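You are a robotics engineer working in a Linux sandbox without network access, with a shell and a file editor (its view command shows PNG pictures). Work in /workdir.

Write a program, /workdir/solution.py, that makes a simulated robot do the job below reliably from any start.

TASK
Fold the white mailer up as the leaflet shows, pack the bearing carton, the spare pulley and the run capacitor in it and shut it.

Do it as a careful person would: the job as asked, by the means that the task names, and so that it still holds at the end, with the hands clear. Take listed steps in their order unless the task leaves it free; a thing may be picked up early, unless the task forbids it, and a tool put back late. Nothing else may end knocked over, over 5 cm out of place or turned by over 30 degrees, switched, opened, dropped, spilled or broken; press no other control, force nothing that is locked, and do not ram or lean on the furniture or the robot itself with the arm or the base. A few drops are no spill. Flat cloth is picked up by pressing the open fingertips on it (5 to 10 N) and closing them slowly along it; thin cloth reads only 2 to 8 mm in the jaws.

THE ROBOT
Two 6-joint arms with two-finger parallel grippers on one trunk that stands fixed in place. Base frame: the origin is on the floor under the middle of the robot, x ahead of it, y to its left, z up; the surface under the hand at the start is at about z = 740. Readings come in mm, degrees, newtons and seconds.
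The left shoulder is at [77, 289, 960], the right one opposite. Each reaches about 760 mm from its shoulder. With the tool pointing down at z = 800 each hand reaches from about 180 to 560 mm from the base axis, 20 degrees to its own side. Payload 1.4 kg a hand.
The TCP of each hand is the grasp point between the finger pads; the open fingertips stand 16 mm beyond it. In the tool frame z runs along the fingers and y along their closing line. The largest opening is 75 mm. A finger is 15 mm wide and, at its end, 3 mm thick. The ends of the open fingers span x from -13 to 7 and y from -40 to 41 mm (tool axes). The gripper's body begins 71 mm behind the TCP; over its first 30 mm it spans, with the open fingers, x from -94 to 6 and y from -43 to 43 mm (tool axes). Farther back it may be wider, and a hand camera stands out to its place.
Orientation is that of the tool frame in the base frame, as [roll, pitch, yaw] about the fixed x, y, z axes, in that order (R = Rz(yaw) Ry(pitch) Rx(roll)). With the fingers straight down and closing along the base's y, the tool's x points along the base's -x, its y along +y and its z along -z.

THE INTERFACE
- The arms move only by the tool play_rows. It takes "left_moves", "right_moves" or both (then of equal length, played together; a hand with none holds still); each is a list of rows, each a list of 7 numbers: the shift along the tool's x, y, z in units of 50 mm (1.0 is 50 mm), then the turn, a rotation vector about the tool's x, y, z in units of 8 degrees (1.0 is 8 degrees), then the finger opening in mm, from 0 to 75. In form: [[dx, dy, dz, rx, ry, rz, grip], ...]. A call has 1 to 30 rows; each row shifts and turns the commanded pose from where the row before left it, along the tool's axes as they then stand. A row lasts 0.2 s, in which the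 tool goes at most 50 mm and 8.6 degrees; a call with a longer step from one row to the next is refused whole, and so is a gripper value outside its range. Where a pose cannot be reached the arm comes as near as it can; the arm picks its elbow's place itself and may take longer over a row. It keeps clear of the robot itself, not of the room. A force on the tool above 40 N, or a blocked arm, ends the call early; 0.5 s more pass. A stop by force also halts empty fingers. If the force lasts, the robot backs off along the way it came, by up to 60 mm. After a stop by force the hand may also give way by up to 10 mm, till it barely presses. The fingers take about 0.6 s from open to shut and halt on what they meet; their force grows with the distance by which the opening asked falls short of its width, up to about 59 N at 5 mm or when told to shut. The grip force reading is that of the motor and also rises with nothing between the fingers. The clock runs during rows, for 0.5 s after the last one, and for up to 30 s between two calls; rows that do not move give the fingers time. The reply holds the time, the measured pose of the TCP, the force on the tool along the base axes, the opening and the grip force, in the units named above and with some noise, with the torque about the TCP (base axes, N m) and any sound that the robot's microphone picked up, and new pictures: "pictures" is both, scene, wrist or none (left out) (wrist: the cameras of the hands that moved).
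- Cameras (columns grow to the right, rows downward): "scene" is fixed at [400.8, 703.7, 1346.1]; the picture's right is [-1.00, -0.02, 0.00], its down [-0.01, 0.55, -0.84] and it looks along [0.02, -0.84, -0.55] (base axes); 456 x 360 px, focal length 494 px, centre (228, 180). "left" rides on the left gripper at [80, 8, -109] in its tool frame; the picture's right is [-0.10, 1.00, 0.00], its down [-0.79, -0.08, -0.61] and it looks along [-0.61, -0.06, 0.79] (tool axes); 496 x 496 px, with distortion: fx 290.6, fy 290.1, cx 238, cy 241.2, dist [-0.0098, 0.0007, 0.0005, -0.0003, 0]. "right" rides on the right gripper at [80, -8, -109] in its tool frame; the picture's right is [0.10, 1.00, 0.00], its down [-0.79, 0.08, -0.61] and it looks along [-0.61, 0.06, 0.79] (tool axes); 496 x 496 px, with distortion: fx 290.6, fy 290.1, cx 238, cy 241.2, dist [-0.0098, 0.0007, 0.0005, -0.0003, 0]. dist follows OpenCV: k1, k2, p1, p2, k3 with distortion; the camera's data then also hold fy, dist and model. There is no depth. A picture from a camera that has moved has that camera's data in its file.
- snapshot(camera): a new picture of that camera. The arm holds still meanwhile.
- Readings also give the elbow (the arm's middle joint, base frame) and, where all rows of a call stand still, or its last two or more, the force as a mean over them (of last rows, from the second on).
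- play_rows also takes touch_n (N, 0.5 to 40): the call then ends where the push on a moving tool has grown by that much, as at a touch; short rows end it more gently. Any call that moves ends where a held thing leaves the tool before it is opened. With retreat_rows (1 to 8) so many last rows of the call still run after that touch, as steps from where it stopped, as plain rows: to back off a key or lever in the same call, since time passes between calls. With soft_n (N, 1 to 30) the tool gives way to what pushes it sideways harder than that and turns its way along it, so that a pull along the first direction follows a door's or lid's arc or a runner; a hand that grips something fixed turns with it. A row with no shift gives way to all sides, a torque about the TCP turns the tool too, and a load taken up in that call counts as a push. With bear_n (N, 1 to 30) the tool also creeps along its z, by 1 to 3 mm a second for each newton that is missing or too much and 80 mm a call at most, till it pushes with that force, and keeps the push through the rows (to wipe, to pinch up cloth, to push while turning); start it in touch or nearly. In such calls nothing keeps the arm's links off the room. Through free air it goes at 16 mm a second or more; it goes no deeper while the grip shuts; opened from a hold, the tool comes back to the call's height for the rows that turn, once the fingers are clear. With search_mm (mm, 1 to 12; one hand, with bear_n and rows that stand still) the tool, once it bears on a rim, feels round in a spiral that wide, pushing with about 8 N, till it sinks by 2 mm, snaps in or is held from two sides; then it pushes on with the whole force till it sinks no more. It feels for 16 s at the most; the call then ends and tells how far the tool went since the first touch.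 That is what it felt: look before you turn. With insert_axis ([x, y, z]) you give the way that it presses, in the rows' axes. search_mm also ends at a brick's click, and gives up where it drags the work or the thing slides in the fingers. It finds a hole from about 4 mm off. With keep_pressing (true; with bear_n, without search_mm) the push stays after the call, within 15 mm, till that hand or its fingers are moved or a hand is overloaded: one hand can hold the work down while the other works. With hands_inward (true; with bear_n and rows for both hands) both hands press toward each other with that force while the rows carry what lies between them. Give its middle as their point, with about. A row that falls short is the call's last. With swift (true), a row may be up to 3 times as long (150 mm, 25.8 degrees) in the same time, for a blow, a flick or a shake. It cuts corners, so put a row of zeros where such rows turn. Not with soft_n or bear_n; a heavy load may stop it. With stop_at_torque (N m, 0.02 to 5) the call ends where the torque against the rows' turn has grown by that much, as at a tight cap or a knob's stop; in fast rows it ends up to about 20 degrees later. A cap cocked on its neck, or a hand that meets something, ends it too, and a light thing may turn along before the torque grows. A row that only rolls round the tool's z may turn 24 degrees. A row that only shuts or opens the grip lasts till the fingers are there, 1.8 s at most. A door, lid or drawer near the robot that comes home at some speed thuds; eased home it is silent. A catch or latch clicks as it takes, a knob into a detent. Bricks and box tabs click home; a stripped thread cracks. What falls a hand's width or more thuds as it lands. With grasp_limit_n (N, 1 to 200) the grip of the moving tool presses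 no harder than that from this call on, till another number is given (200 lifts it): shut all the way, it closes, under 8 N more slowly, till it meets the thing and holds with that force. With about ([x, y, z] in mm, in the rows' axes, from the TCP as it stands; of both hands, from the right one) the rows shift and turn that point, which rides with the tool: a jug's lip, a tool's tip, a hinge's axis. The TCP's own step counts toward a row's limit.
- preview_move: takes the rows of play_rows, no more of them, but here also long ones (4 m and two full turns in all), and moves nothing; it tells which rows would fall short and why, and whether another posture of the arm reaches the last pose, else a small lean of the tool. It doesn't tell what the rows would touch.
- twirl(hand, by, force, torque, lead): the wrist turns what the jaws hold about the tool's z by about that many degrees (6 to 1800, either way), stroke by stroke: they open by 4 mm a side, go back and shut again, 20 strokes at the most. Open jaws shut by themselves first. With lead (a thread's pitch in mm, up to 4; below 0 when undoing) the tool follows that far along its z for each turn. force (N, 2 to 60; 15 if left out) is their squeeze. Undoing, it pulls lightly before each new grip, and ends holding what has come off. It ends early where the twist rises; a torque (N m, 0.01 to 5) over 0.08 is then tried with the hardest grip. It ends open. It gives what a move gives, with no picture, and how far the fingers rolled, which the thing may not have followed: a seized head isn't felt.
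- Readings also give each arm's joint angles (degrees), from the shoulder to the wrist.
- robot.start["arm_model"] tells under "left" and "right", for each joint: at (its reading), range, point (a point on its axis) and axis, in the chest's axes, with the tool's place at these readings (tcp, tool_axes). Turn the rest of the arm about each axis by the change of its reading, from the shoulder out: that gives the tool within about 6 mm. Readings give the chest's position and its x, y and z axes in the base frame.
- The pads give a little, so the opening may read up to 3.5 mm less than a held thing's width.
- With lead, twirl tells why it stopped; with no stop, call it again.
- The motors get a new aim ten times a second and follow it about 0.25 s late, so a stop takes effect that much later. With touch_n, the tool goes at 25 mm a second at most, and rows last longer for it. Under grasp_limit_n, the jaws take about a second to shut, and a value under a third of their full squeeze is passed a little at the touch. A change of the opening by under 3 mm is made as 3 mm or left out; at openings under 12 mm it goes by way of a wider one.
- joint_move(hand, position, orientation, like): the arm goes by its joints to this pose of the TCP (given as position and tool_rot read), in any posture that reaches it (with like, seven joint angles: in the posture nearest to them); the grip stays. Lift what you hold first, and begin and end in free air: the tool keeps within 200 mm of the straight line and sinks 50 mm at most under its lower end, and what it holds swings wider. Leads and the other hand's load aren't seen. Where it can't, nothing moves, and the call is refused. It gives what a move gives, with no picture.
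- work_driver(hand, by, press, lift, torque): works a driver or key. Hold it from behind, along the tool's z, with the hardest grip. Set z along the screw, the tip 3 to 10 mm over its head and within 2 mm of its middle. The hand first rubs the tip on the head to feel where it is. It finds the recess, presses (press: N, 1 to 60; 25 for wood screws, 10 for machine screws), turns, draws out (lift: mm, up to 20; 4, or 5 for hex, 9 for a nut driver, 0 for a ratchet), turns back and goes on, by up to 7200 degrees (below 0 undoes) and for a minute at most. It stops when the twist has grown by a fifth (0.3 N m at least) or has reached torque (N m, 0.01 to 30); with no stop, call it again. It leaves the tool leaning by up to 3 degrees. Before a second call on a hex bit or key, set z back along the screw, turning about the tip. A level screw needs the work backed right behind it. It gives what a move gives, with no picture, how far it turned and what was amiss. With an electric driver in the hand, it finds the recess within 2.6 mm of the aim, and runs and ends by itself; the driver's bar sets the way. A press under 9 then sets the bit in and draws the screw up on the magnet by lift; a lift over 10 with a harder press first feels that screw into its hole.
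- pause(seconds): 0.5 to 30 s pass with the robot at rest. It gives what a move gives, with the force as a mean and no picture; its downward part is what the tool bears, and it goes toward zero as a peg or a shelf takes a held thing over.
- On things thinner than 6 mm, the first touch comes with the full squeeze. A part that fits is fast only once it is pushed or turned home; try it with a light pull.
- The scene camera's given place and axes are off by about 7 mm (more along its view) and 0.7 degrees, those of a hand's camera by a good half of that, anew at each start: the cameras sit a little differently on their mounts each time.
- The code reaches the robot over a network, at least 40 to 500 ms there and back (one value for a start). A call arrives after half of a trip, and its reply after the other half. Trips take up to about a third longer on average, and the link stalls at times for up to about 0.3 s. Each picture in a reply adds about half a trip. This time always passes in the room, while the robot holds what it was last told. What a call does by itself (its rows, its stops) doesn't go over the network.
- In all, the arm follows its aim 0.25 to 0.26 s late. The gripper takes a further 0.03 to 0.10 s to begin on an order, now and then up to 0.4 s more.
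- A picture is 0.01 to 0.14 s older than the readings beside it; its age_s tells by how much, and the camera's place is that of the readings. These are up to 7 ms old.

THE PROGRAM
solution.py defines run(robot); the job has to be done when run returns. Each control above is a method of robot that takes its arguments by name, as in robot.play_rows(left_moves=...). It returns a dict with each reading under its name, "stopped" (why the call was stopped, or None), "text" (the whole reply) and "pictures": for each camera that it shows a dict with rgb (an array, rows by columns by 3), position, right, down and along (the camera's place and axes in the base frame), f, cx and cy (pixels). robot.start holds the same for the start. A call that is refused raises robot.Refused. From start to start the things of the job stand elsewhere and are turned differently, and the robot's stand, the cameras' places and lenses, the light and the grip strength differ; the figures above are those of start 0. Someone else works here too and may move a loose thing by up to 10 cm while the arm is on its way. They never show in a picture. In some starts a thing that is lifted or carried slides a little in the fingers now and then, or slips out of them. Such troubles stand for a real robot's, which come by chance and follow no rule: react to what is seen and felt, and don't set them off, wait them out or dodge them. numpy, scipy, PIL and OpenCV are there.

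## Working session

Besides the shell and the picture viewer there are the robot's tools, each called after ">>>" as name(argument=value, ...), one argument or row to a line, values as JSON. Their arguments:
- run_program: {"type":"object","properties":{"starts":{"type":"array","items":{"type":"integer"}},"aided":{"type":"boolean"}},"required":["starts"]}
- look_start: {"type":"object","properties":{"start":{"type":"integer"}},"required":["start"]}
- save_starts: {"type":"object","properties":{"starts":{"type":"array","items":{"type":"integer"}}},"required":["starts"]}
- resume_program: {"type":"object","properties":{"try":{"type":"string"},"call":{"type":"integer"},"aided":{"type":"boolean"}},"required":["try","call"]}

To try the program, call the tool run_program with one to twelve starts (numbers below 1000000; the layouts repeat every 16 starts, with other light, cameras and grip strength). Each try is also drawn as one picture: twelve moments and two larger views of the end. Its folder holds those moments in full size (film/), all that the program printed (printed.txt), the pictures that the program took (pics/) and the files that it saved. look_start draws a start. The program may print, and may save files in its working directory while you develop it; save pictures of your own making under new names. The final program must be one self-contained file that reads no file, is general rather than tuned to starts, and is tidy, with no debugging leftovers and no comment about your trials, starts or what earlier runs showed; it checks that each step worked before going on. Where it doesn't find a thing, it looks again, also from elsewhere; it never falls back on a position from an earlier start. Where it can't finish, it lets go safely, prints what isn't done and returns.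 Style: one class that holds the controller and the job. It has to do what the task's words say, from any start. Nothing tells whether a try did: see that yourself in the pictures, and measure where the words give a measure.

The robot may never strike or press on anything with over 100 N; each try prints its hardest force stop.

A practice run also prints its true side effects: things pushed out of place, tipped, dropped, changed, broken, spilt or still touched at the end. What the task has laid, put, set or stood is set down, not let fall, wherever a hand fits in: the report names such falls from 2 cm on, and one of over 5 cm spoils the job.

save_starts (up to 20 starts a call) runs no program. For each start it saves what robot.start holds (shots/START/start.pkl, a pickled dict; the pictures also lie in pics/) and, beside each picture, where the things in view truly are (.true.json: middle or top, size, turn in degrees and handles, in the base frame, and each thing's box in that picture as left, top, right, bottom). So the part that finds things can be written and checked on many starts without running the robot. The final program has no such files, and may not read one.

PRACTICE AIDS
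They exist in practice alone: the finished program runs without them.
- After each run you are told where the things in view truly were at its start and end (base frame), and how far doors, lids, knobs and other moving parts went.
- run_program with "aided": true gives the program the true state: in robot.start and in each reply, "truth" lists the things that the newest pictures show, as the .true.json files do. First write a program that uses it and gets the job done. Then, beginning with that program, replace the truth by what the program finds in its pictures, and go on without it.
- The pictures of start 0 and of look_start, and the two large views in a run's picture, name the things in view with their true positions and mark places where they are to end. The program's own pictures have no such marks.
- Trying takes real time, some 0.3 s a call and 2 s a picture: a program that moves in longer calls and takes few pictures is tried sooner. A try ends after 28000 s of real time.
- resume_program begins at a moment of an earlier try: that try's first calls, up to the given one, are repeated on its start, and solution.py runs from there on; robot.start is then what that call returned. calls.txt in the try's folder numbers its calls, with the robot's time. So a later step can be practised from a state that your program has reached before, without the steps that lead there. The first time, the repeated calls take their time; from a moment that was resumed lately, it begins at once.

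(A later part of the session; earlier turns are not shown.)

```bash
cd /workdir; cat p/base.py p/ctl.py
```

```text
"""Fold the white mailer, pack the three parts in it and shut it.

Lengths are in mm, angles in degrees, forces in N.  The mailer's own frame has its origin in the
middle of the floor panel, X to the right, Y towards the lid and Z up.
"""
import re
from collections import namedtuple
from functools import lru_cache

import cv2
import numpy as np
from scipy.ndimage import map_coordinates
from scipy.optimize import least_squares
from scipy.spatial.transform import Rotation

HANDS = ('left', 'right')
OTHER = {'left': 'right', 'right': 'left'}
SIDE = {'left': -1, 'right': 1}
TABLE = 740.0
CARD = 3.0
EX, EY, UP = np.eye(3)
ZERO = np.zeros(3)


# ---------------------------------------------------------------- rotations

def cos(a):
    return np.cos(np.radians(a))


def sin(a):
    return np.sin(np.radians(a))


def unit(v):
    return np.asarray(v, float) / np.linalg.norm(v)


def cross(a, b):
    return np.array([a[1] * b[2] - a[2] * b[1], a[2] * b[0] - a[0] * b[2], a[0] * b[1] - a[1] * b[0]])


def turn(vector):
    """Matrix of a rotation vector."""
    return cv2.Rodrigues(np.radians(np.asarray(vector, float)))[0]


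def turn_of(R):
    """Rotation vector of a matrix."""
    return Rotation.from_matrix(R).as_rotvec(degrees=True)


def axes(along, across):
    """Tool axes with the fingers pointing one way and closing as near as may be along another."""
    z = unit(along)
    y = unit(across - z * (across @ z))
    return np.array([cross(y, z), y, z]).T


def wrap(a):
    return (a + 180) % 360 - 180


# ---------------------------------------------------------------- arms

SHOULDER = {'left': np.array([60, 300, 960.0]), 'right': np.array([60, -300, 960.0])}
JOINT_LOW = np.array([-148, -88, -75, -88, -88, -118.0])
JOINT_HIGH = np.array([148, 118, 85, 88, 88, 118.0])
STIFFNESS = np.array([65, 75, 60, 13, 11, 8.0])  # N m / rad
FLANGE = np.array([[0, 0, 1.0], [0, 1, 0], [-1, 0, 0]])
WRIST_TO_TCP = np.array([44, 0, 166.3])
TIP = np.array([-3, 0, 16.0])
OPEN = 75.0

# How an arm differs from its readings: camera shift (3) and turn (3), joint offsets (6),
# shift (3) and tilt (2) of the arm's foot, sag of two wrist joints (2).
ERROR_MEAN = np.r_[np.zeros(17), 0.8, 1.7]
ERROR_SPREAD = np.array([2, 2, 2.5, .5, .5, .5, 1.5, 1, 1, 4, 2, 2, 15, 15, 10, .7, .7, .3, .4])

Chain = namedtuple('Chain', 'p R shoulder elbow forearm wrist pitch_axis')


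def chain(hand, q):
    """Forward kinematics."""
    yaw = turn(UP * q[0])
    side = yaw[:, 1]
    shoulder = SHOULDER[hand] + 20 * yaw[:, 0]
    elbow = shoulder + yaw @ turn(EY * q[1]) @ (0, 0, 264)
    forearm = elbow + yaw @ turn(EY * (q[1] + q[2])) @ (245, 0, 60)
    R = yaw @ turn(EY * (q[1] + q[2] + q[3]))
    wrist = forearm + 74 * R[:, 0]
    R = R @ turn(UP * q[4]) @ turn(EX * q[5]) @ FLANGE
    return Chain(wrist + R @ WRIST_TO_TCP, R, shoulder, elbow, forearm, wrist, side)


def joints(hand, p, R):
    """Inverse kinematics: the joint angles, and the mm by which the arm could stretch farther."""
    w = p - R @ WRIST_TO_TCP - SHOULDER[hand]
    yaw = np.degrees(np.arctan2(w[1], w[0]))
    M = turn(-UP * yaw) @ R @ FLANGE.T
    pitch = np.arctan2(-M[2, 0], M[0, 0])
    if pitch < -np.pi / 2:
        pitch += 2 * np.pi
    r = np.hypot(w[0], w[1]) - 20 - 74 * np.cos(pitch)
    z = w[2] + 74 * np.sin(pitch)
    upper, lower, span = 264.0, 252.24, np.hypot(r, z)
    bend = np.arccos(min(1, max(-1, (span ** 2 - upper ** 2 - lower ** 2) / (2 * upper * lower))))
    q1 = np.degrees(np.arctan2(r, z) - np.arctan2(lower * np.sin(bend), upper + lower * np.cos(bend)))
    q2 = np.degrees(bend) - 76.24
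    q4 = np.degrees(np.arcsin(min(1, max(-1, M[1, 0]))))
    q5 = np.degrees(np.arctan2(-M[1, 2], M[1, 1]))
    return np.array([yaw, q1, q2, np.degrees(pitch) - q1 - q2, q4, q5]), 512 - span


def give(hand, q, force, at):
    """Joint angles by which the aim must lead for the tool point `at` to push with a force."""
    c = chain(hand, q)
    point = c.p + c.R @ at
    hinges = ((UP, SHOULDER[hand]), (c.pitch_axis, c.shoulder), (c.pitch_axis, c.elbow), (c.pitch_axis, c.forearm),
              (cross((c.wrist - c.forearm) / 74, c.pitch_axis), c.wrist), (c.R[:, 2], c.wrist))
    return np.degrees([cross(axis, point - on) @ force / 1000 for axis, on in hinges] / STIFFNESS)


def joint_errors(hand, q, error):
    """Offsets of the joints, with the sag of the wrist under the hand's weight."""
    c = chain(hand, q)
    centre = c.wrist + c.R @ (5, 0, 75)
    pitch = cross(0.7 * (centre - c.forearm) + 0.6 * (c.wrist - c.forearm), -UP) @ c.pitch_axis
    side = cross(0.7 * (centre - c.wrist), -UP) @ cross((c.wrist - c.forearm) / 74, c.pitch_axis)
    return error[6:12] + 9.81e-3 * np.array([0, 0, 0, error[17] * pitch, error[18] * side, 0])


def true_pose(hand, q, error):
    """Where the tool truly is at these joint readings."""
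    c = chain(hand, q + joint_errors(hand, q, error))
    foot, tilt = SHOULDER[hand] - 40 * UP, turn((error[15], error[16], 0))
    return tilt @ (c.p - foot) + foot + error[12:15], tilt @ c.R


def reading_for(hand, p, R, error):
    """The joint readings at which the tool truly is at a pose, and the stretch that is left."""
    foot, tilt = SHOULDER[hand] - 40 * UP, turn((error[15], error[16], 0))
    q, stretch = joints(hand, tilt.T @ (p - foot - error[12:15]) + foot, tilt.T @ R)
    return q - joint_errors(hand, q - error[6:12], error), stretch


def finger_balls():
    """One finger as balls (x, y, z, radius) in the tool frame, its pad at y = 0."""
    balls = []
    for height, count in ((2, 2), (9, 3), (18, 3), (29, 4), (42, 4), (57, 4)):
        r = 1.5 + 0.177 * height
        balls += [(x, r, 16 - height, r) for x in np.linspace(7 - r, r - 13 - height, count)]
    return np.array(balls)


FINGER = finger_balls()
FINGERS = 2 * len(FINGER)
HAND = np.array([(x, y, -87, 19) for x in (-76, -44, -12) for y in (-25, 0, 25)]
                + [(-44, 0, -118, 33), (-44, 0, -145, 33), (80, 0, -109, 19), (50, 0, -114, 12), (20, 0, -118, 14)])


def arm_balls(hand, p, R, grip):
    """The whole arm as balls (x, y, z, radius): fingers, hand, wrist, forearm."""
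    c = chain(hand, joints(hand, p, R)[0])
    finger = FINGER + (0, grip / 2, 0, 0)
    tool = np.vstack([finger, finger * (1, -1, 1, 1), HAND])
    tool[:, :3] = tool[:, :3] @ R.T + p
    links = [(*c.wrist, 36), (*(c.wrist + c.forearm) / 2, 36), (*c.forearm, 38)]
    links += [(*(c.forearm + (c.elbow - c.forearm) * t), 36) for t in (0.2, 0.4, 0.6, 0.8, 1)]
    return np.vstack([tool, links])


# ---------------------------------------------------------------- the mailer

Panel = namedtuple('Panel', 'parent hinge out outline')


def blank():
    """The panels as they lie in the flat blank: parent, a point of the crease, the way out, outline."""
    def rectangle(x0, x1, y0, y1):
        return [(x0, y0), (x1, y0), (x1, y1), (x0, y1)]

    corner = [(77.6, 237), (77.6, 273), (74.8, 283.5), (67, 291.3), (56.5, 294.2)]
    panels = {
        'floor': (None, (0, 0), (0, 0), rectangle(-93.3, 93.3, -59, 59)),
        'front': ('floor', (0, -59), (0, -1), rectangle(-90, 90, -121.6, -59)),
        'back': ('floor', (0, 59), (0, 1), rectangle(-90, 90, 59, 121.9)),
        'lid': ('back', (0, 121.9), (0, 1), rectangle(-82, 82, 121.9, 237)),
        'tuck': ('lid', (0, 237), (0, 1), corner + [(-x, y) for x, y in corner[::-1]]),
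    }
    ear = [(90, 62), (144.5, 66), (144.5, 104.5), (119.7, 118), (90, 120.2)]
    wing = [(82, 124.5), (96, 128.2), (106.5, 135), (117.5, 146), (126.2, 157.7), (136.1, 173.5), (136.1, 211.8), (82, 231)]
    for side, s in SIDE.items():
        for name, parent, x, outline in (
                ('front ear', 'front', 90, [(x, -y) for x, y in ear]),
                ('back ear', 'back', 90, ear),
                ('outer', 'floor', 93.3, rectangle(93.3, 156.3, -60.3, 60.3)),
                ('top', f'{side} outer', 156.3, rectangle(156.3, 163.1, -56.4, 56.4)),
                ('inner', f'{side} top', 163.1, [(163.1, -56.2), (224, -53.2), (224, 53.2), (163.1, 56.2)]),
                ('wing', 'lid', 82, wing)):
            panels[f'{side} {name}'] = (parent, (s * x, 0), (s, 0), [(s * x, y) for x, y in outline])
    result = {}
    for name, (parent, hinge, out, outline) in panels.items():
        outline = np.array(outline, float)
        if cv2.contourArea(outline.astype('f4'), True) < 0:
            outline = outline[::-1]
        result[name] = Panel(parent, np.r_[hinge, 0.0], np.r_[out, 0.0], outline)
    return result


def borders(outline, count=10):
    """A convex outline as lines (nx, ny, offset) with the outside positive."""
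    step = np.roll(outline, -1, 0) - outline
    normal = step[:, ::-1] * (1, -1) / np.linalg.norm(step, axis=1)[:, None]
    return np.resize(np.c_[normal, -np.sum(normal * outline, 1)], (count, 3))


PANELS = blank()
INDEX = {name: i for i, name in enumerate(PANELS)}
BORDERS = np.array([borders(panel.outline) for panel in PANELS.values()])
# A shape is the mailer's place on the table, its tilt (right side up) and the angle of each crease.
FLAT = dict.fromkeys(['x', 'y', 'yaw', 'tilt', *list(PANELS)[1:]], 0.0)


@lru_cache(512)
def _frames(values):
    shape = dict(zip(FLAT, values))
    yaw, tilt = turn(UP * shape['yaw']), turn(-EY * shape['tilt'])
    edge = -EX * 93.3 * np.sign(shape['tilt'])
    Rs = [yaw @ tilt]
    ts = [yaw @ (edge - tilt @ edge) + (shape['x'], shape['y'], TABLE + CARD / 2)]
    for name, panel in list(PANELS.items())[1:]:
        R, t = Rs[INDEX[panel.parent]], ts[INDEX[panel.parent]]
        fold = turn(cross(panel.out, UP) * shape[name])
        Rs.append(R @ fold)
        ts.append(t + R @ (panel.hinge - fold @ panel.hinge))
    return np.array(Rs), np.array(ts)


def frames(shape):
    """For all panels, the turns and shifts that take blank coordinates to the base frame."""
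    return _frames(tuple(shape[name] for name in FLAT))


def frame(shape, name):
    Rs, ts = frames(shape)
    return Rs[INDEX[name]], ts[INDEX[name]]


def panel_gaps(shape, points):
    """Distances (panels by points) from the card."""
    Rs, ts = frames(shape)
    local = (points[None] - ts[:, None]) @ Rs
    outside = (local[..., :2] @ BORDERS[..., :2].transpose(0, 2, 1) + BORDERS[:, None, :, 2]).max(2)
    return np.hypot(np.maximum(outside, 0), local[..., 2]) - CARD / 2


def block_gaps(points, centre, R, half):
    """Signed distances from a block."""
    d = np.abs((points - centre) @ R) - half
    return np.linalg.norm(np.maximum(d, 0), axis=1) + np.minimum(d.max(1), 0)


# A waypoint: true pose of the TCP, opening, the force to push with, the tool point that pushes,
# how the mailer's shape then differs from the present one, and what else the fingers may touch there.
Key = namedtuple('Key', 'p R grip force at change touch', defaults=[()])


def key_at(point, R, grip, force=ZERO, at=TIP, change=None):
    """The waypoint that puts the tool point `at` on a point."""
    return Key(point - R @ at, R, grip, force, np.asarray(at, float), change or {})


def backed(key, distance=0.0, up=0.0):
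    """The waypoint drawn back along the fingers and raised, pushing on nothing."""
    return key._replace(p=key.p - key.R[:, 2] * distance + UP * up, force=ZERO)


def between(keys, step, angle=5, force=3, grip=8):
    """Waypoints in small steps from the first key on through the others."""
    path = []
    for a, b in zip(keys, keys[1:]):
        w = turn_of(a.R.T @ b.R)
        count = int(np.ceil(max(1, np.linalg.norm(b.p - a.p) / step, np.linalg.norm(w) / angle,
                                np.linalg.norm(b.force - a.force) / force, abs(b.grip - a.grip) / grip)))
        for t in np.arange(1, count + 1) / count:
            path.append(b._replace(p=a.p + (b.p - a.p) * t, R=a.R @ turn(w * t), grip=a.grip + (b.grip - a.grip) * t,
                                   force=a.force + (b.force - a.force) * t))
    return path


class Stuck(Exception):
    """A step could not be done."""


class MailerJob:
    """The controller of both arms and the job that they do."""

    def __init__(self, robot):
        self.robot = robot
        self.reply = robot.start
        self.random = np.random.default_rng(0)
        self.error = {hand: ERROR_MEAN.copy() for hand in HANDS}
        self.command = {hand: self.read_pose(hand) for hand in HANDS}
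        self.key = {hand: self.here(hand, OPEN) for hand in HANDS}
        self.squeezing = dict.fromkeys(HANDS, False)
        self.clicks = 0
        self.shape = dict(FLAT)
        self.blocks = {}

    # ------------------------------------------------------------ readings

    def read_pose(self, hand):
        R = Rotation.from_euler('xyz', self.reply[f'{hand}_tool_rot'], degrees=True).as_matrix()
        return np.array(self.reply[f'{hand}_position'], float), R

    def read_joints(self, hand):
        return joints(hand, *self.read_pose(hand))[0]

    def here(self, hand, grip=None):
        """Where the hand truly is, as a waypoint."""
        p, R = true_pose(hand, self.read_joints(hand), self.error[hand])
        return Key(p, R, self.key[hand].grip if grip is None else grip, ZERO, TIP, {})

    def gap(self, hand):
        return self.reply[f'{hand}_finger_gap']

    def shaped(self, change):
        return {**self.shape, **change}

    def on(self, panel, point, change={}):
        """A point of a panel, given as in the flat blank, in the base frame."""
        R, t = frame(self.shaped(change), panel)
        return R @ point + t

    # ------------------------------------------------------------ moving

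    def aim(self, hand, key):
        """The joint angles to command for a waypoint, and the degrees of room that the joints have left."""
        q, stretch = reading_for(hand, key.p, key.R, self.error[hand])
        if key.force.any():
            q = q + give(hand, q, key.force, key.at)
        return q, min((q - JOINT_LOW).min(), (JOINT_HIGH - q).min(), stretch / 2, (q[2] + 68) / 2)

    def rows(self, hand, path):
        """Rows for play_rows along a path, and the waypoint that each one heads for."""
        rows, heads = [], []
        p, R = self.command[hand]
        for i, key in enumerate(path):
            goal = chain(hand, self.aim(hand, key)[0])
            w = turn_of(R.T @ goal.R)
            count = int(np.ceil(max(1, np.linalg.norm(goal.p - p) / 48, np.linalg.norm(w) / 8.4)))
            shift, w = (goal.p - p) / count, w / count
            grip = 0 if self.squeezing[hand] else np.clip(key.grip, 0, OPEN)
            for _ in range(count):
                rows.append([float(v) for v in (*(R.T @ shift / 50), *(w / 8), grip)])
                p, R = p + shift, R @ turn(w)
                heads.append((i, p, R))
        return rows, heads

    def call(self, control, **arguments):
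        try:
            self.reply = getattr(self.robot, control)(**arguments)
        except self.robot.Refused as refusal:
            raise Stuck(f'{control} was refused: {refusal}') from None
        self.clicks += sum(heard.count('click') for heard in re.findall('heard:.*', self.reply['text']))

    def anchor(self, hand):
        """After a stop, give the arm an aim that is known exactly: the pose that it has."""
        self.command[hand] = self.read_pose(hand)
        self.key[hand] = self.here(hand)
        try:
            self.call('joint_move', hand=hand, position=self.reply[f'{hand}_position'],
                      orientation=self.reply[f'{hand}_tool_rot'], like=self.reply[f'{hand}_joint angles'])
        except Stuck:
            pass

    def play(self, hand, path, **options):
        """Follow a path.  Returns False where a force or the arm's reach ended it early."""
        rows, heads = self.rows(hand, path)
        for first in range(0, len(rows), 30):
            part = heads[first:first + 30]
            self.call('play_rows', **{f'{hand}_moves': rows[first:first + 30]}, **options)
            self.key[hand], self.command[hand] = path[part[-1][0]], part[-1][1:]
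            text = self.reply['text']
            if self.reply['stopped'] or 'out of reach' in text:
                self.anchor(hand)
                slipped = re.search(r'row (\d+).*left the tool', text)
                if not slipped:
                    return False
                return self.play(hand, path[part[min(int(slipped[1]), len(part)) - 1][0]:], **options)
        return True

    def move(self, hand, keys, step=8, hold=0, **options):
        """Go through waypoints in straight lines, and stay for some rows at the last."""
        path = between([self.key[hand], *keys], step)
        return self.play(hand, path + path[-1:] * hold, **options)

    def squeeze(self, hand, force):
        """Shut the jaws and keep them squeezing; returns the opening at which they halt."""
        self.squeezing[hand] = True
        self.play(hand, [self.key[hand]], grasp_limit_n=force)
        self.play(hand, [self.key[hand]] * 2)
        self.key[hand] = self.key[hand]._replace(grip=self.gap(hand))
        return self.gap(hand)

    def let_go(self, hand, keys, **options):
        """Stop squeezing, and go through waypoints."""
        self.squeezing[hand] = False
        return self.move(hand, keys, **options)

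    # ------------------------------------------------------------ planning

    def clearance(self, hand, key, touch=()):
        """The least gap between the arm and anything that it is not meant to touch."""
        balls = arm_balls(hand, key.p, key.R, key.grip)
        points, radii = balls[:, :3], balls[:, 3]
        card = panel_gaps(self.shaped(key.change), points) - radii
        table = points[:, 2] - radii - TABLE
        touch = (*touch, *key.touch)
        for name in set(touch) - set(self.blocks):
            (table if name == 'table' else card[INDEX[name]])[:FINGERS] = 99
        gaps = [card.min(), table.min(), (block_gaps(points, (60, 0, 875), np.eye(3), (120, 410, 22)) - radii).min() - 8]
        gaps += [(block_gaps(points, *block) - radii).min() for name, block in self.blocks.items() if name not in touch]
        other = self.key[OTHER[hand]]
        other = arm_balls(OTHER[hand], other.p, other.R, other.grip)
        gaps.append((np.linalg.norm(points[:, None] - other[:, :3], axis=2) - radii[:, None] - other[:, 3]).min() - 8)
        return min(gaps)

    def trouble(self, hand, keys, touch):
        """How far waypoints fall short of a comfortable reach and clearance, and the worst of both."""
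        rooms = np.array([self.aim(hand, key)[1] for key in keys])
        gaps = np.array([self.clearance(hand, key, touch) for key in keys])
        cost = np.sum(np.maximum(7 - rooms, 0) ** 2) + np.sum(np.maximum(12 - gaps, 0) ** 2) / 4
        return cost + 8 * np.sum(np.maximum(2 - rooms, 0) ** 2 + np.maximum(2 - gaps, 0) ** 2), min(rooms.min(), gaps.min() + 4)

    def plan(self, hand, make, ranges, touch=(), flips=(1, -1), tries=90):
        """Choose the free values of a move.

        `make(flip, *values)` gives its waypoints; each range is (lowest, liked best, highest).
        Returns the cost, the room that is left and the arguments for `make`.
        """
        low, liked, high = np.array(ranges, float).T

        def judge(flip, values):
            cost, room = self.trouble(hand, make(flip, *values), touch)
            return cost + 30 * np.sum(((values - liked) / (high - low + 1e-9)) ** 2), room, (flip, *values)

        found = [judge(flip, liked) for flip in flips]
        if min(found)[0] > 1:
            found += [judge(flip, self.random.uniform(low, high)) for flip in flips for _ in range(tries // 5)]
            best = min(found)
            for spread in np.geomspace(0.3, 0.02, tries):
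                flip, *values = best[2]
                step = self.random.normal(0, spread, len(low)) * (high - low) * (self.random.random(len(low)) < 0.7)
                best = min(best, judge(flip, np.clip(values + step, low, high)))
            found.append(best)
        return min(found)

    def choose(self, hand, what, make, ranges, touch=(), **options):
        """The arguments of the best move; raises Stuck where there is none."""
        cost, room, values = self.plan(hand, make, ranges, touch, **options)
        if room < 0:
            cost, room, values = min((cost, room, values), self.plan(hand, make, ranges, touch, **{**options, 'tries': 300}))
        if room < 0:
            raise Stuck(f'the {hand} hand finds no way to {what}')
        return values

    def route(self, hand, goal):
        """A path through free air to a waypoint, by the joints."""
        def key_of(q):
            return goal._replace(force=ZERO, change={}, touch=(), **dict(zip('pR', true_pose(hand, q, self.error[hand]))))

        def line(a, b, step):
            count = int(np.abs((b - a) * (1.3, 1.3, 1, .7, .6, .4)).max() / step) + 1
            return [a + (b - a) * t for t in np.arange(1, count + 1) / count]

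        ends = [self.aim(hand, key._replace(force=ZERO))[0] for key in (self.key[hand], goal)]
        tight = [self.clearance(hand, key_of(q)) - 2 for q in ends]

        def free(a, b):
            for q in line(a, b, 2.5):
                need = min(15, *(gap + np.abs(q - end).max() * 0.7 for gap, end in zip(tight, ends)))
                if self.clearance(hand, key_of(q)) < need:
                    return False
            return True

        trees = [[(ends[0],)], [(ends[1],)]]
        nodes = ends if free(*ends) else None
        for attempt in range(600):
            if nodes is not None:
                break
            grown, far = trees[attempt % 2], trees[1 - attempt % 2]
            branch = grown[self.random.integers(len(grown))]
            step = self.random.normal(0, 1, 6) * (12, 12, 12, 18, 18, 25) + (0, -8, -4, 4, 0, 0) + (far[0][0] - branch[-1]) * 0.2
            q = np.clip(branch[-1] + step, JOINT_LOW + (60, 30, 12, 4, 4, 4), JOINT_HIGH - (60, 4, 4, 4, 4, 4))
            if free(branch[-1], q):
                grown.append((*branch, q))
                near = min(far, key=lambda other: np.abs(other[-1] - q).sum())
                if free(q, near[-1]):
                    nodes = [*grown[-1], *near[::-1]][::1 - 2 * (attempt % 2)]
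        if nodes is None:
            raise Stuck(f'the {hand} hand finds no free way')
        path, i = [], 0
        while i < len(nodes) - 1:
            j = next(j for j in range(len(nodes) - 1, i, -1) if j == i + 1 or free(nodes[i], nodes[j]))
            path += [key_of(q) for q in line(nodes[i], nodes[j], 3.5)]
            i = j
        return path

    def travel(self, hand, goal):
        if not self.play(hand, self.route(hand, goal)):
            raise Stuck(f'the {hand} arm was stopped on its way')
```

```bash
cd /workdir; cat p/job.py p/dev.py p/off.py p/x1.py p/x2.py p/x3.py p/mk.sh w/dry.py w/o.sh w/show.py
```

```text
    # ------------------------------------------------------------ folding a flap that lies on the table

    def pinch_key(self, flap, flip, spot, pitch, r, z, roll, grip, press=0.0, share=0.0):
        """The jaws astride a crease: the inner fingertip r beyond it and z over the table, rolled inward.

        That finger presses the parent panel down; the outer one bears a share of the force.
        """
        panel = PANELS[flap]
        R, t = frame(self.shape, 'floor')
        out = R @ panel.out
        crease = R @ (panel.hinge + spot * np.abs(cross(panel.out, UP))) + t - UP * CARD / 2
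        tool = turn(cross(out, UP) * roll) @ axes(-UP, flip * out) @ turn(EY * pitch)
        tip = np.array([-3 - 7 * np.clip(pitch / 5, -1, 1), -flip * (grip / 2 + 3 * np.clip(roll / 10, 0, 1)), 16])
        key = key_at(crease + out * r + UP * z, tool, grip, -UP * press, tip)
        return key._replace(at=tip * (1, 1 - 2 * share, 1))

    def prise(self, hand, key, length, angle):
        """Pinch a low flap's edge against the anchored finger and roll the hand, which bends it up."""
        edge, height = length * cos(angle) + 1.5 * sin(angle), length * sin(angle)
        anchor, start, top = OPEN - edge - 4.5, np.interp(angle, (5, 15), (-2.3, 2)), 20 if angle < 3 else 48
        self.travel(hand, key(-anchor, height + 25, start, OPEN))
        self.move(hand, [key(-anchor, 4, start, OPEN), key(-anchor, 3, start, OPEN, 20, 0.125 * (angle < 7))], hold=1)
        gap = self.squeeze(hand, 14)
        if gap > edge - 8:
            anchor, rise = max(gap - edge, 0), height - gap * sin(start)
            gaps = np.arange(5, gap + 0.1, 0.5)

            def rolled(a):
                reach = np.hypot(gaps * cos(a) - rise * sin(a) - anchor, gaps * sin(a) + rise * cos(a))
                return key(-anchor, 3, a, gaps[np.abs(reach - length).argmin()], 20)

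            self.move(hand, [rolled(a) for a in (*np.linspace(start, top, 7)[1:], top, *np.linspace(top, min(top, 25), 4))])
            start = 20
        self.let_go(hand, [key(-anchor, 3, start, OPEN, 20), key(-anchor, 6, start / 2, OPEN), key(-anchor, 70, 5, OPEN)])

    def close_over(self, hand, key, length, angle, goal):
        """With one finger anchored, draw a raised flap up and over with the other."""
        anchor, top = min(OPEN - length * cos(angle) - 1.5 * sin(angle) - 4, length + 3), 48
        goal = min(goal, 90 + top + np.degrees(np.arcsin(min(1, (anchor * cos(top) - 3) / length))) if anchor > 25 else 128)
        self.travel(hand, key(-anchor, length * sin(angle) + 22, 2, OPEN))
        self.move(hand, [key(-anchor, 4, 2, OPEN), key(-anchor, 3, 2, OPEN, 20)], hold=1)
        keys = []
        for a in np.linspace(angle, goal, 14)[1:]:
            roll = np.clip(a - max(angle, 45), 2, top)
            b = a - roll
            beyond = length * cos(b) + 1.5 * sin(b) if b < 90 else (1.5 + anchor * sin(roll) * cos(b)) / sin(b)
            keys.append(key(-anchor, 3, roll, min(OPEN, anchor * cos(roll) + beyond + 1.5 * sin(roll)), 20))
        self.move(hand, keys, hold=2, grasp_limit_n=20)
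        self.move(hand, [key(-anchor, 3, top - 10, max(45, keys[-1].grip), 20), key(-anchor, 3, 10, OPEN, 20),
                         key(-anchor, 6, 2, OPEN), key(-anchor, length + 25, 2, OPEN)])

    def fold_lying(self, hand, flap, spots, rest):
        """Overbend a flap whose parent lies on the table until it stays at an angle."""
        panel = PANELS[flap]
        length = ((panel.outline - panel.hinge[:2]) @ panel.out[:2]).max()

        def make(flip, spot, pitch):
            return [self.pinch_key(flap, flip, spot, pitch, *pose)
                    for pose in ((-10, 3, -2, OPEN, 20), (-15, 3, 48, 55, 20), (-55, 3, 2, OPEN, 20), (-55, 3, 48, 12, 20))]

        for _ in range(12):
            angle = self.shape[flap]
            if angle > rest - 5:
                return
            values = self.choose(hand, f'fold the {flap}', make, [spots, (-25, 0, 25)], ('table', *PANELS))

            def key(*pose):
                return self.pinch_key(flap, *values, *pose)

            if angle < 27:
                self.prise(hand, key, length, max(angle, 0))
            else:
                self.close_over(hand, key, length, angle, (rest + 8.3) / 0.59 + 3)
            self.observe(hand)
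        raise Stuck(f'the {flap} does not stay up')

    # ------------------------------------------------------------ holding the card by its faces

    def grip_key(self, panel, point, come, flip, grip, change={}, force=ZERO):
        """The fingertips on both faces of a panel; `come` is the side that they come from, as an angle in the blank."""
        R, t = frame(self.shaped(change), panel)
        return key_at(R @ (*point, 0) + t, axes(-R @ (cos(come), sin(come), 0), flip * R[:, 2]), grip, force, TIP, change)

    def take(self, hand, key, thickness, opening=48):
        """Shut the jaws on a panel; tells whether they hold it."""
        key = key._replace(grip=opening, force=ZERO)
        self.travel(hand, backed(key, 55))
        self.move(hand, [key], hold=1)
        if max(0.8, thickness - 4) < self.squeeze(hand, 200) < thickness + 3:
            return True
        self.leave(hand, opening)
        return False

    def leave(self, hand, opening=40):
        """Let a panel go and draw the hand back."""
        key = self.key[hand]._replace(grip=opening, force=ZERO)
        self.let_go(hand, [self.key[hand]._replace(force=ZERO), key, key, backed(key, 55)], step=15)

    def raise_front(self, hand, goal):
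        """Take the prised-up front wall and overbend it."""
        rest = self.shape['front']

        def make(flip, spot, slant, depth, ahead):
            keys = [self.grip_key('front', (spot, depth - 121.6), slant - 90, flip, 3, {'front': a}, -UP * push)
                    for a, push in np.linspace((rest + ahead, 1), (goal, 3), 8)]
            aside = keys[0].R[:, 1] * flip * max(0, 63 * sin(ahead) - 27)
            astride = keys[0]._replace(p=keys[0].p - aside, grip=OPEN, force=ZERO, change={})
            return [backed(astride, 50), astride, *keys]

        first, astride, *keys = make(*self.choose(hand, 'raise the front wall', make,
                                                  [(-60, 0, 60), (-50, 0, 50), (20, 30, 32), (0, 5, 42)], ('front',)))
        self.travel(hand, first)
        self.move(hand, [astride], hold=1)
        self.move(hand, keys[:1], grasp_limit_n=200)
        self.squeeze(hand, 200)
        self.check(hand)
        self.move(hand, keys[1:], hold=2)
        self.check(hand)
        self.move(hand, [key for key in keys[::-1] if key.change['front'] > 78])
        self.leave(hand)
        self.observe(hand)

    def raise_back(self, hand, goal, keep):
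        """Turn the back wall up by its folded ear, and keep holding it if asked."""
        s, ear = SIDE[hand], f'{hand} back ear'
        rest, bent = self.shape['back'], self.shape[ear]

        def grip(flip, slant):
            return ear, (s * (120 - slant / 12), 82 + slant / 6), 90 - s * (90 - slant), flip

        def make(flip, slant, end):
            keys = [self.grip_key(*grip(flip, slant), 3, {'back': a, ear: e}, -UP * push)
                    for a, e, push in np.linspace((rest, bent, 3), (goal, end, 4), 6)]
            return [backed(keys[0], 55)._replace(grip=40), *keys]

        flip, slant, end = self.choose(hand, 'raise the back wall', make, [(-20, 0.8 * rest + 10, 80), (65, 85, 90)], (ear,))
        keys = make(flip, slant, end)
        if not self.take(hand, keys[1], CARD):
            raise Stuck('the back ear was not caught')
        self.check(hand)
        self.move(hand, keys[2:], hold=2)
        self.check(hand)
        if keep:
            self.shape.update(keys[-1].change)
            return
        self.move(hand, [key for key in keys[:0:-1] if key.change['back'] > 0.59 * goal - 12])
        self.shape.update(self.key[hand].change)
        self.leave(hand)
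        self.observe(hand)

    def park(self, hand):
        """Take the hand out of the way, to its own side."""
        self.travel(hand, key_at(SHOULDER[hand] + (230, -40 * SIDE[hand], -40), axes(-UP, EY), self.key[hand].grip))

    def hold_front(self, hand):
        """Take hold of the front wall on the hand's own side, to keep the mailer still for the other."""
        s = SIDE[hand]

        def grip(flip, spot, slant):
            return 'front', (s * spot, -97), s * slant - 90, flip

        def make(*values):
            first = self.grip_key(*grip(*values), 48)
            return [backed(first, 55), first, self.grip_key(*grip(*values), 3, {'front': 86}, -UP * 8)]

        values = self.choose(hand, 'hold the front wall', make, [(20, 55, 65), (-10, 25, 50)], ('front',))
        if not self.take(hand, make(*values)[1], CARD):
            raise Stuck('the front wall was not caught')
        self.check(hand)
        self.move(hand, make(*values)[2:], hold=1)
        self.shape['front'] = 86

    def carried(self, key, change, force=ZERO):
        """A waypoint moved along with the floor panel."""
        (R0, t0), (R1, t1) = frame(self.shape, 'floor'), frame(self.shaped(change), 'floor')
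        return key._replace(p=R1 @ R0.T @ (key.p - t0) + t1, R=R1 @ R0.T @ key.R, force=force, change=change)

    def steady(self, hand, tilt=0.0, press=8.0):
        """With the hand that holds the mailer, press it down, level or tilted."""
        self.move(hand, [self.carried(self.key[hand], {'tilt': tilt}, -UP * press)], hold=1)
        self.shape['tilt'] = tilt

    def shift_box(self, hand, place):
        """Slide the mailer to another place by its front wall."""
        start = np.array([self.shape[name] for name in ('x', 'y', 'yaw')])
        places = [dict(zip(('x', 'y', 'yaw'), p), front=self.shape['front'] + 2) for p in np.linspace(start, place, 5)]

        def make(flip, spot, slant):
            keys = [self.grip_key('front', (spot, -97), slant - 90, flip, 3, change) for change in places]
            return [backed(keys[0], 55)._replace(grip=40), *keys]

        keys = make(*self.choose(hand, 'slide the mailer', make, [(-60, 0, 60), (-45, 0, 45)], ('front',)))
        if not self.take(hand, keys[1], CARD):
            raise Stuck('the front wall was not caught')
        self.move(hand, keys[2:], step=10, hold=2)
        self.shape.update(places[-1])
        self.leave(hand)
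        self.observe(hand)

    # ------------------------------------------------------------ ears, wings and side walls

    def fold_round(self, hand, flap, heights):
        """Sweep a standing flap round with one finger and squeeze it flat against its parent."""
        panel = PANELS[flap]
        R, t = frame(self.shape, panel.parent)
        out, inward = R @ panel.out, R[:, 2]
        up = R[:, 1] * np.sign(heights[1])

        def make(flip, height, lean, nod):
            hinge = R @ (panel.hinge + EY * height) + t
            tool = axes(inward * sin(nod) - (up * cos(lean) + out * sin(lean)) * cos(nod), flip * inward)

            def key(angle, radius, grip, push):
                force = (inward * cos(angle) - out * sin(angle)) * push
                return key_at(hinge + (out * cos(angle) + inward * sin(angle)) * radius, tool, grip, force,
                              TIP + EY * flip * grip / 2, {flap: max(self.shape[flap], angle + 10)})

            start = min(self.shape[flap], 70) - 42
            keys = [key(a, 40, OPEN, np.clip(a / 80, 0, 1.3)) for a in np.linspace(start, 118, 7)]
            shut, wide = key(150, 36, 24, 0)._replace(touch=(panel.parent,)), key(125, 42, OPEN, 0)
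            return [backed(keys[0], 50), *keys, shut, wide, backed(wide, 60)._replace(change={flap: 95})]

        values = self.choose(hand, f'fold the {flap}', make, [heights, (-20, 10, 70), (-25, 0, 25)], (flap,))
        first, *keys, wide, last = make(*values)
        self.travel(hand, first)
        self.move(hand, keys, hold=3, grasp_limit_n=200)
        self.check(hand)
        self.move(hand, [wide, last])
        self.observe(hand)

    def roll_side(self, hand):
        """Get a finger under a side flap, push it up and over the ears, and squeeze its tabs home."""
        s, holder = SIDE[hand], OTHER[hand]
        outer, top, inner = (f'{hand} {part}' for part in ('outer', 'top', 'inner'))
        floor, centre = frame(self.shape, 'floor')
        ears = {f'{hand} front ear': 90, f'{hand} back ear': 90}

        def make(flip, spot, low_lean, low_pitch, pitch):
            def key(point, lean, nod, grip, change, force=ZERO):
                tool = axes(floor @ (-s * sin(lean) * cos(nod), sin(nod), -cos(lean) * cos(nod)),
                            floor @ (flip * s * cos(lean), 0, -flip * sin(lean)))
                return key_at(point, tool, grip, force, TIP - EY * flip * (grip / 2 + 1.5), change)

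            def bent(wall, bend):
                return {outer: wall, top: bend / 2, inner: bend / 2, **ears}

            keys = [key(floor @ (s * x, spot, z) + centre, low_lean, low_pitch, 0, {'tilt': s * 8})
                    for x, z in ((255, 25), (238, 8), (204, 8))]
            for wall, bend, push in ((25, 10, 0.5), (50, 20, 1), (85, 20, 2)):
                R, t = frame(self.shaped(bent(wall, bend)), inner)
                keys.append(key(R @ (s * 203, spot, -3) + t, low_lean, low_pitch, 0, bent(wall, bend), R[:, 2] * push))
            for x, z, low, bend, push in ((66, 88, 38, 35, 3), (52, 72, 34, 80, 3), (64, 62, 34, 95, 6), (52, 52, 32, 110, 4),
                                          (62, 36, 30, 140, 4), (71, 25, 25, 160, 3)):
                lean = np.degrees(np.arctan2(z - low, 95 - x))
                keys.append(key(floor @ (s * x, spot, z) + centre, lean, pitch + (low_pitch - pitch) * lean / 60,
                                np.hypot(z - low, 95 - x) - 1.5, bent(90, bend), -UP * push - floor[:, 0] * s * 2 * (lean > 0)))
            return keys + [key(floor @ (s * x, spot, z) + centre, 0, pitch, grip, bent(90, 180), -UP * push)
                           for x, z, grip, push in ((83.5, 25, 10, 2), (83.5, 25, 10, 10), (72, 25, 34, 0), (60, 90, 60, 0))]

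        values = self.choose(hand, f'roll the {hand} wall', make, [(-20, 0, 20), (40, 52, 65), (-10, 20, 50), (0, 28, 50)],
                             (outer, top, inner, 'table', *ears))
        *keys, shut, pressed, wide, above = make(*values)
        self.travel(hand, keys[0])
        self.steady(holder, s * 8, 3)
        self.move(hand, keys[1:3])
        self.steady(holder)
        self.move(hand, keys[3:6], grasp_limit_n=200)
        self.check(hand, [holder])
        clicks = self.clicks
        for _ in range(3):
            for k in keys[6:]:
                self.move(hand, [k], hold=1, grasp_limit_n=200)
                self.check(hand, [holder])
            for _ in range(2):
                self.move(hand, [shut])
                self.squeeze(hand, 200)
                self.check(hand, [hand])
                self.squeeze(hand, 1)
                self.move(hand, [pressed], hold=4)
                self.check(hand, [hand])
                if self.clicks >= clicks + 2:
                    break
                self.let_go(hand, [shut._replace(grip=18)], hold=1)
            self.let_go(hand, [wide, above], step=15)
            if self.clicks > clicks:
                self.shape.update(shut.change)
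                return
            self.move(hand, [above._replace(p=above.p + floor @ (s * 50, 0, 25)),
                             keys[6]._replace(p=keys[6].p + floor @ (s * 55, 0, 0), force=ZERO)], step=15)
        raise Stuck(f'the tabs of the {hand} wall do not catch')

    def hold_side(self, hand):
        """Take hold of the finished side wall."""
        floor, centre = frame(self.shape, 'floor')

        def make(flip, spot, pitch):
            key = key_at(floor @ (SIDE[hand] * 90, spot, 32) + centre,
                         axes(floor @ (0, sin(pitch), -cos(pitch)), flip * floor[:, 0]), 9, -UP * 8)
            return [backed(key, 55)._replace(grip=48), key]

        touch = [f'{hand} {part}' for part in ('outer', 'top', 'inner', 'front ear', 'back ear')]
        key = make(*self.choose(hand, 'hold the side wall', make, [(-25, -5, 15), (0, 25, 55)], touch))[1]
        if not self.take(hand, key, 3 * CARD + 1):
            raise Stuck('the side wall was not caught')
        self.steady(hand)


import pickle, json, traceback
np.set_printoptions(precision=1, suppress=True, linewidth=200)
def things(t):
    if isinstance(t, dict): t = t.get('things', t)
    return {x['name'].replace('white mailer ', ''): x for x in t or []}
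TNAME = {'front': 'front wall', 'back': 'back wall', 'lid': 'lid', 'tuck': 'tuck flap'}
for _s in HANDS:
    TNAME.update({f'{_s} front ear': f'{_s} front ear', f'{_s} back ear': f'{_s} back ear', f'{_s} outer': f'{_s} outer wall', f'{_s} top': f'{_s} wall top', f'{_s} inner': f'{_s} inner wall', f'{_s} wing': f'{_s} lid wing'})
ITEMS = ('bearing carton', 'spare pulley', 'run capacitor')
def short(n): return ''.join(w[0] for w in n.split()) if ' ' in n else n
class Dev(MailerJob):
    SKIP = ('robot', 'reply', 'out', 'log', 'truth')
    def __init__(self, robot):
        self.n = 0; self.out = open('out.txt', 'w', buffering=1); self.log = []; self.ref = None
        super().__init__(robot)
    def say(self, *a): print(*a, file=self.out)
    def keep(self): pickle.dump({k: (v if k != 'key' else {h: tuple(x) for h, x in v.items()}) for k, v in self.__dict__.items() if k not in self.SKIP}, open(f'st{self.n}.pkl', 'wb'))
    def load(self, f):
        self.__dict__.update(pickle.load(open(f, 'rb'))); self.key = {h: Key(*x) for h, x in self.key.items()}; self.shape = {**FLAT, **self.shape}
    def call(self, control, **a):
        self.keep()
        try: super().call(control, **a)
        except Stuck as e: self.say('REFUSED', self.n, e); raise
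        finally: self.n += 1
        txt = [l for l in self.reply['text'].split('\n') if not l.startswith(('left_', 'right_', 'time', 'chest', 'left joints', 'right joints', 'stops so far'))]
        if txt and control != 'snapshot': self.say('TXT', self.n, txt)
    def plan(self, hand, *a, **k):
        r = super().plan(hand, *a, **k); self.say('  plan', hand[0], np.array(r[:2]), np.array(r[2])); return r
    def snap(self, cam):
        self.keep(); r = self.robot.snapshot(camera=cam); self.n += 1
        self.log.append(dict(cam=cam, pic=r['pictures'][cam], read={k: v for k, v in self.reply.items() if k not in ('pictures', 'truth')}, truth=r.get('truth'), n=self.n, error=dict(self.error), ref=self.ref, shape=dict(self.shape)))
        return things(r.get('truth'))
    def local(self, p):
        R, t = frame(self.shaped({'tilt': 0}), 'floor'); return (p - t) @ R + (0, 0, 1.5)
    def check(self, hand, cams=None):
        T = {}
        for cam in cams or (hand, OTHER[hand]): T.update(self.snap(cam))
        k = self.here(hand); g = self.gap(hand); R = frame(self.shaped({'tilt': 0}), 'floor')[0]; m = T.get('white mailer', {})
        self.say('#', self.n, hand[0], 'tips', *[self.local(k.p + k.R @ (TIP + EY * s * g / 2)).round().astype(int) for s in (1, -1)], 'err', ((k.p - self.key[hand].p) @ R).round().astype(int), f"g{g:.0f}/{self.reply[hand + '_grasp_force']:.0f}", m.get('centre'), m.get('yaw'), m.get('tilt'),
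                 ' '.join(f"{short(n)}={T[t]['now']:.0f}" for n, t in TNAME.items() if t in T and abs(T[t]['now']) > 0.9))
        return T
    def observe(self, hand):
        T = self.check(hand, (hand, OTHER[hand], 'scene'))
        for n, t in TNAME.items():
            if t in T: self.shape[n] = T[t]['now']
        R = turn(UP * self.ref[2]); cal = lambda p: R @ np.array(p, float) + (*self.ref[:2], 0)
        A, B = [], []
        for n, t in TNAME.items():
            if t in T:
                Rs, ts = frame({**self.shape, 'x': 0, 'y': 0, 'yaw': 0, 'tilt': 0}, n); P = PANELS[n]
                mid = np.r_[P.hinge[:2] + np.abs(cross(P.out, UP))[:2] * (P.outline.min(0) + P.outline.max(0)) / 2, 0]
                if 'wing' not in n and 'ear' not in n: A.append((Rs @ mid + ts)[:2]); B.append(cal(T[t]['pivot'])[:2])
        if len(A) > 2:
            A, B = np.array(A) @ (1, 1j), np.array(B) @ (1, 1j); r = np.sum((B - B.mean()) * np.conj(A - A.mean())); r /= abs(r); c = B.mean() - r * A.mean()
            self.shape.update(x=c.real, y=c.imag, yaw=np.degrees(np.angle(r)))
        for n in ITEMS:
            if n in T: self.blocks[n] = (cal(T[n]['centre']), turn(UP * (T[n]['yaw'] + self.ref[2])), np.array(T[n]['size']) / 2)
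        self.keep()
    def finish(self):
        self.keep(); self.say('n', self.n); pickle.dump(self.log, open('log.pkl', 'wb'))
    def old(self, f, box0, true0, leaflet):
        st = pickle.load(open(f, 'rb')); self.error = st['X']; self.n = st['n']; self.mount = st['mount']
        d = box0[2] - true0[2]; self.ref = np.r_[np.array(box0[:2]) - turn(UP * d)[:2, :2] @ true0[:2], d]
        self.blocks['leaflet'] = (leaflet[:3] - 25 * turn(UP * leaflet[3])[:, 1], turn(UP * leaflet[3]) @ turn(-EX * 15), np.array([210, 15, 150]))
        for h in HANDS:
            self.key[h] = self.here(h, self.gap(h)); self.anchor(h)
def run(robot):
    c = Dev(robot)
    try: exp(c)
    except Exception: c.say(traceback.format_exc()[-700:])
    c.finish()
import sys,os,time
exec(''.join(open('/workdir/p/'+f).read() for f in('base.py','sight.py','ctl.py','job.py','dev.py') if os.path.exists('/workdir/p/'+f)))
class Off(Dev):
    """runs the planners without a robot: moves are taken as done"""
    def __init__(s,f,quiet=False):
        s.load(f); s.quiet=quiet; s.seen=[]; s.reply={}; s.clicks=0
    def say(s,*a):
        if not s.quiet: print(*a)
    def keep(s): pass
    def play(s,hand,path,**o): s.key[hand]=path[-1]; return True
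    def squeeze(s,hand,f): s.key[hand]=s.key[hand]._replace(grip=3); s.clicks+=2; return 3
    def take(s,*a,**k): super().take(*a,**k); s.key[a[0]]=a[1]; return True
    def check(s,hand,*a): s.seen.append((dict(s.key),s.shaped(s.key[hand].change)))
    def observe(s,hand): s.shape.update(s.key[hand].change); s.check(hand)
    def why(s,hand,keys,touch):
        for k in keys:
            b=arm_balls(hand,k.p,k.R,k.grip); P,r=b[:,:3],b[:,3]; card=panel_gaps(s.shaped(k.change),P)-r; t=P[:,2]-r-TABLE
            for n in (*touch,*k.touch):
                if n=='table' or n in INDEX: (t if n=='table' else card[INDEX[n]])[:FINGERS]=99
            i,j=np.unravel_index(card.argmin(),card.shape); q,room=s.aim(hand,k)
            print(q.round(),f'room {room:.0f} clear {s.clearance(hand,k,touch):.0f} card {card.min():.0f} {list(PANELS)[i]} ball {j-FINGERS} table {t.min():.0f}',{n[:4]:round((block_gaps(P,*B)-r).min()) for n,B in s.blocks.items()})
    def choose(s,hand,what,make,ranges,touch=(),**o):
        cost,room,v=s.plan(hand,make,ranges,touch,**o); s.rooms=getattr(s,'rooms',[])+[(what,round(room))]
        if room<2 and not s.quiet: print(what); s.why(hand,make(*v),touch)
        return v
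def draw(scenes,views=((-60,30),(30,25)),size=330,f='/workdir/w/v.png',scale=0.62):
    ims=[]
    for keys,shape in scenes:
      for az,el in views:
        im=np.full((size,size,3),235,'u1'); az=az+shape['yaw']; d=np.array([cos(el)*cos(az),cos(el)*sin(az),sin(el)]); r=unit(cross(UP,d)); u=cross(d,r); c=np.array([shape['x'],shape['y'],830])
        pr=lambda P:np.c_[(P-c)@r*scale+size/2,-(P-c)@u*scale+size/2]; L=[]
        for n,P in PANELS.items():
            R,t=frame(shape,n); W=np.c_[P.outline,np.zeros(len(P.outline))]@R.T+t; L.append(((W.mean(0)-c)@d-(500 if W[:,2].max()<750 else 0),'p',W,int(170+70*abs(R[:,2]@unit([.3,.5,.8])))))
        for h,k in keys.items():
            for i,b in enumerate(arm_balls(h,k.p,k.R,k.grip)): L.append(((b[:3]-c)@d,'b',b,(200,60,60) if i==FINGERS+11 else (70,70,160) if h=='left' else (60,130,60)))
        for _,t,W,col in sorted(L,key=lambda x:x[0]):
            if t=='p': Q=pr(W).round().astype('i4'); cv2.fillPoly(im,[Q],(col,col,col-25)); cv2.polylines(im,[Q],True,(90,60,20),1)
            else: q=tuple(pr(W[None,:3])[0].round().astype(int).tolist()); cv2.circle(im,q,max(1,int(W[3]*scale)),col,-1); cv2.circle(im,q,max(1,int(W[3]*scale)),(20,20,20),1)
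        ims.append(im)
    k=4
    while len(ims)%k: ims.append(ims[0]*0)
    cv2.imwrite(f,np.vstack([np.hstack(ims[i:i+k]) for i in range(0,len(ims),k)])[...,::-1])
def _lying(s,hand,flap,spots,rest):
    try:
        s.shape[flap]=0; old=s.observe; s.observe=lambda h: s.shape.update({flap:rest}); MailerJob.fold_lying(s,hand,flap,spots,rest)
    finally: del s.observe
Off.fold_lying=_lying
def exp(c):
    st=pickle.load(open('/workdir/runs/004_start0/st35.pkl','rb'))
    c.old('/workdir/runs/004_start0/st35.pkl',st['box'],[374,-138,-129.],[583,-465,883,-135]); c.observe('right'); c.say(c.shape['x'],c.shape['y'],c.shape['yaw'],st['box'])
    c.fold_lying('right','front',(-60,-40,-20),82)
    c.fold_lying('right','left back ear',(78,85,92),85)
    c.raise_back('right','left',False)
def exp(c):
    c.load('/workdir/runs/031_start0/st298.pkl')
    c.roll_side('left')
    c.observe('left')
    c.hold_side('left')
    c.leave('right')
    c.observe('right')
    c.roll_side('right')
    c.leave('left')
    c.park('left')
    c.observe('right')
def exp(c):
    c.load('/workdir/runs/036_start0/st352.pkl'); h='left'; s=-1
    k=c.key[h]
    for f in (8,4,2,1):
        c.squeeze(h,f); c.check(h,[h])
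    c.move(h,[k._replace(force=-UP*8)],hold=3); c.check(h,[h])
    c.squeeze(h,6); c.check(h,[h])
    c.move(h,[k._replace(force=-UP*15)],hold=3); c.check(h,[h])
cd /workdir; cat p/base.py p/ctl.py p/job.py p/dev.py "$@" > solution.py; python3 -m py_compile solution.py
exec(open('/workdir/p/off.py').read())
src=open('/workdir/p/'+sys.argv[1]).read(); exec(src)
import re as _re
c=Off(_re.search(r"load\('(.*?)'",src)[1]); exp(c); print(c.rooms)
if len(sys.argv)>2: draw([c.seen[int(i)] for i in sys.argv[2:]])
cat $(ls -d /workdir/runs/* | tail -1)/out.txt | sed 's/  */ /g; s/\[ /[/g' | grep -v "^ plan" | sed "s,tuck=1,,; s,\.0,,g" | cut -c1-${1:-220}
import sys,pickle,glob,numpy as np,cv2
from PIL import Image
run=sorted(glob.glob('/workdir/runs/*'))[-1] if sys.argv[1]=='-' else glob.glob(f'/workdir/runs/{sys.argv[1]}*')[0]
L=pickle.load(open(run+'/log.pkl','rb')); sel=[int(a) for a in sys.argv[2:]]
ims=[]
for l in L:
    if sel and l['n'] not in sel: continue
    im=l['pic']['rgb']; im=im[::-1,::-1] if l['cam']!='scene' else im
    im=cv2.resize(np.ascontiguousarray(im[100:] if l['cam']!='scene' else im),(496,396)); cv2.putText(im,f"{l['n']}{l['cam'][0]}",(5,20),0,0.7,(255,255,0),2); ims.append(im)
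k=min(len(ims),3 if len(ims)!=4 else 2)
while len(ims)%k: ims.append(ims[0]*0)
Image.fromarray(np.vstack([np.hstack(ims[i:i+k]) for i in range(0,len(ims),k)])).save('/workdir/w/v.png')
```

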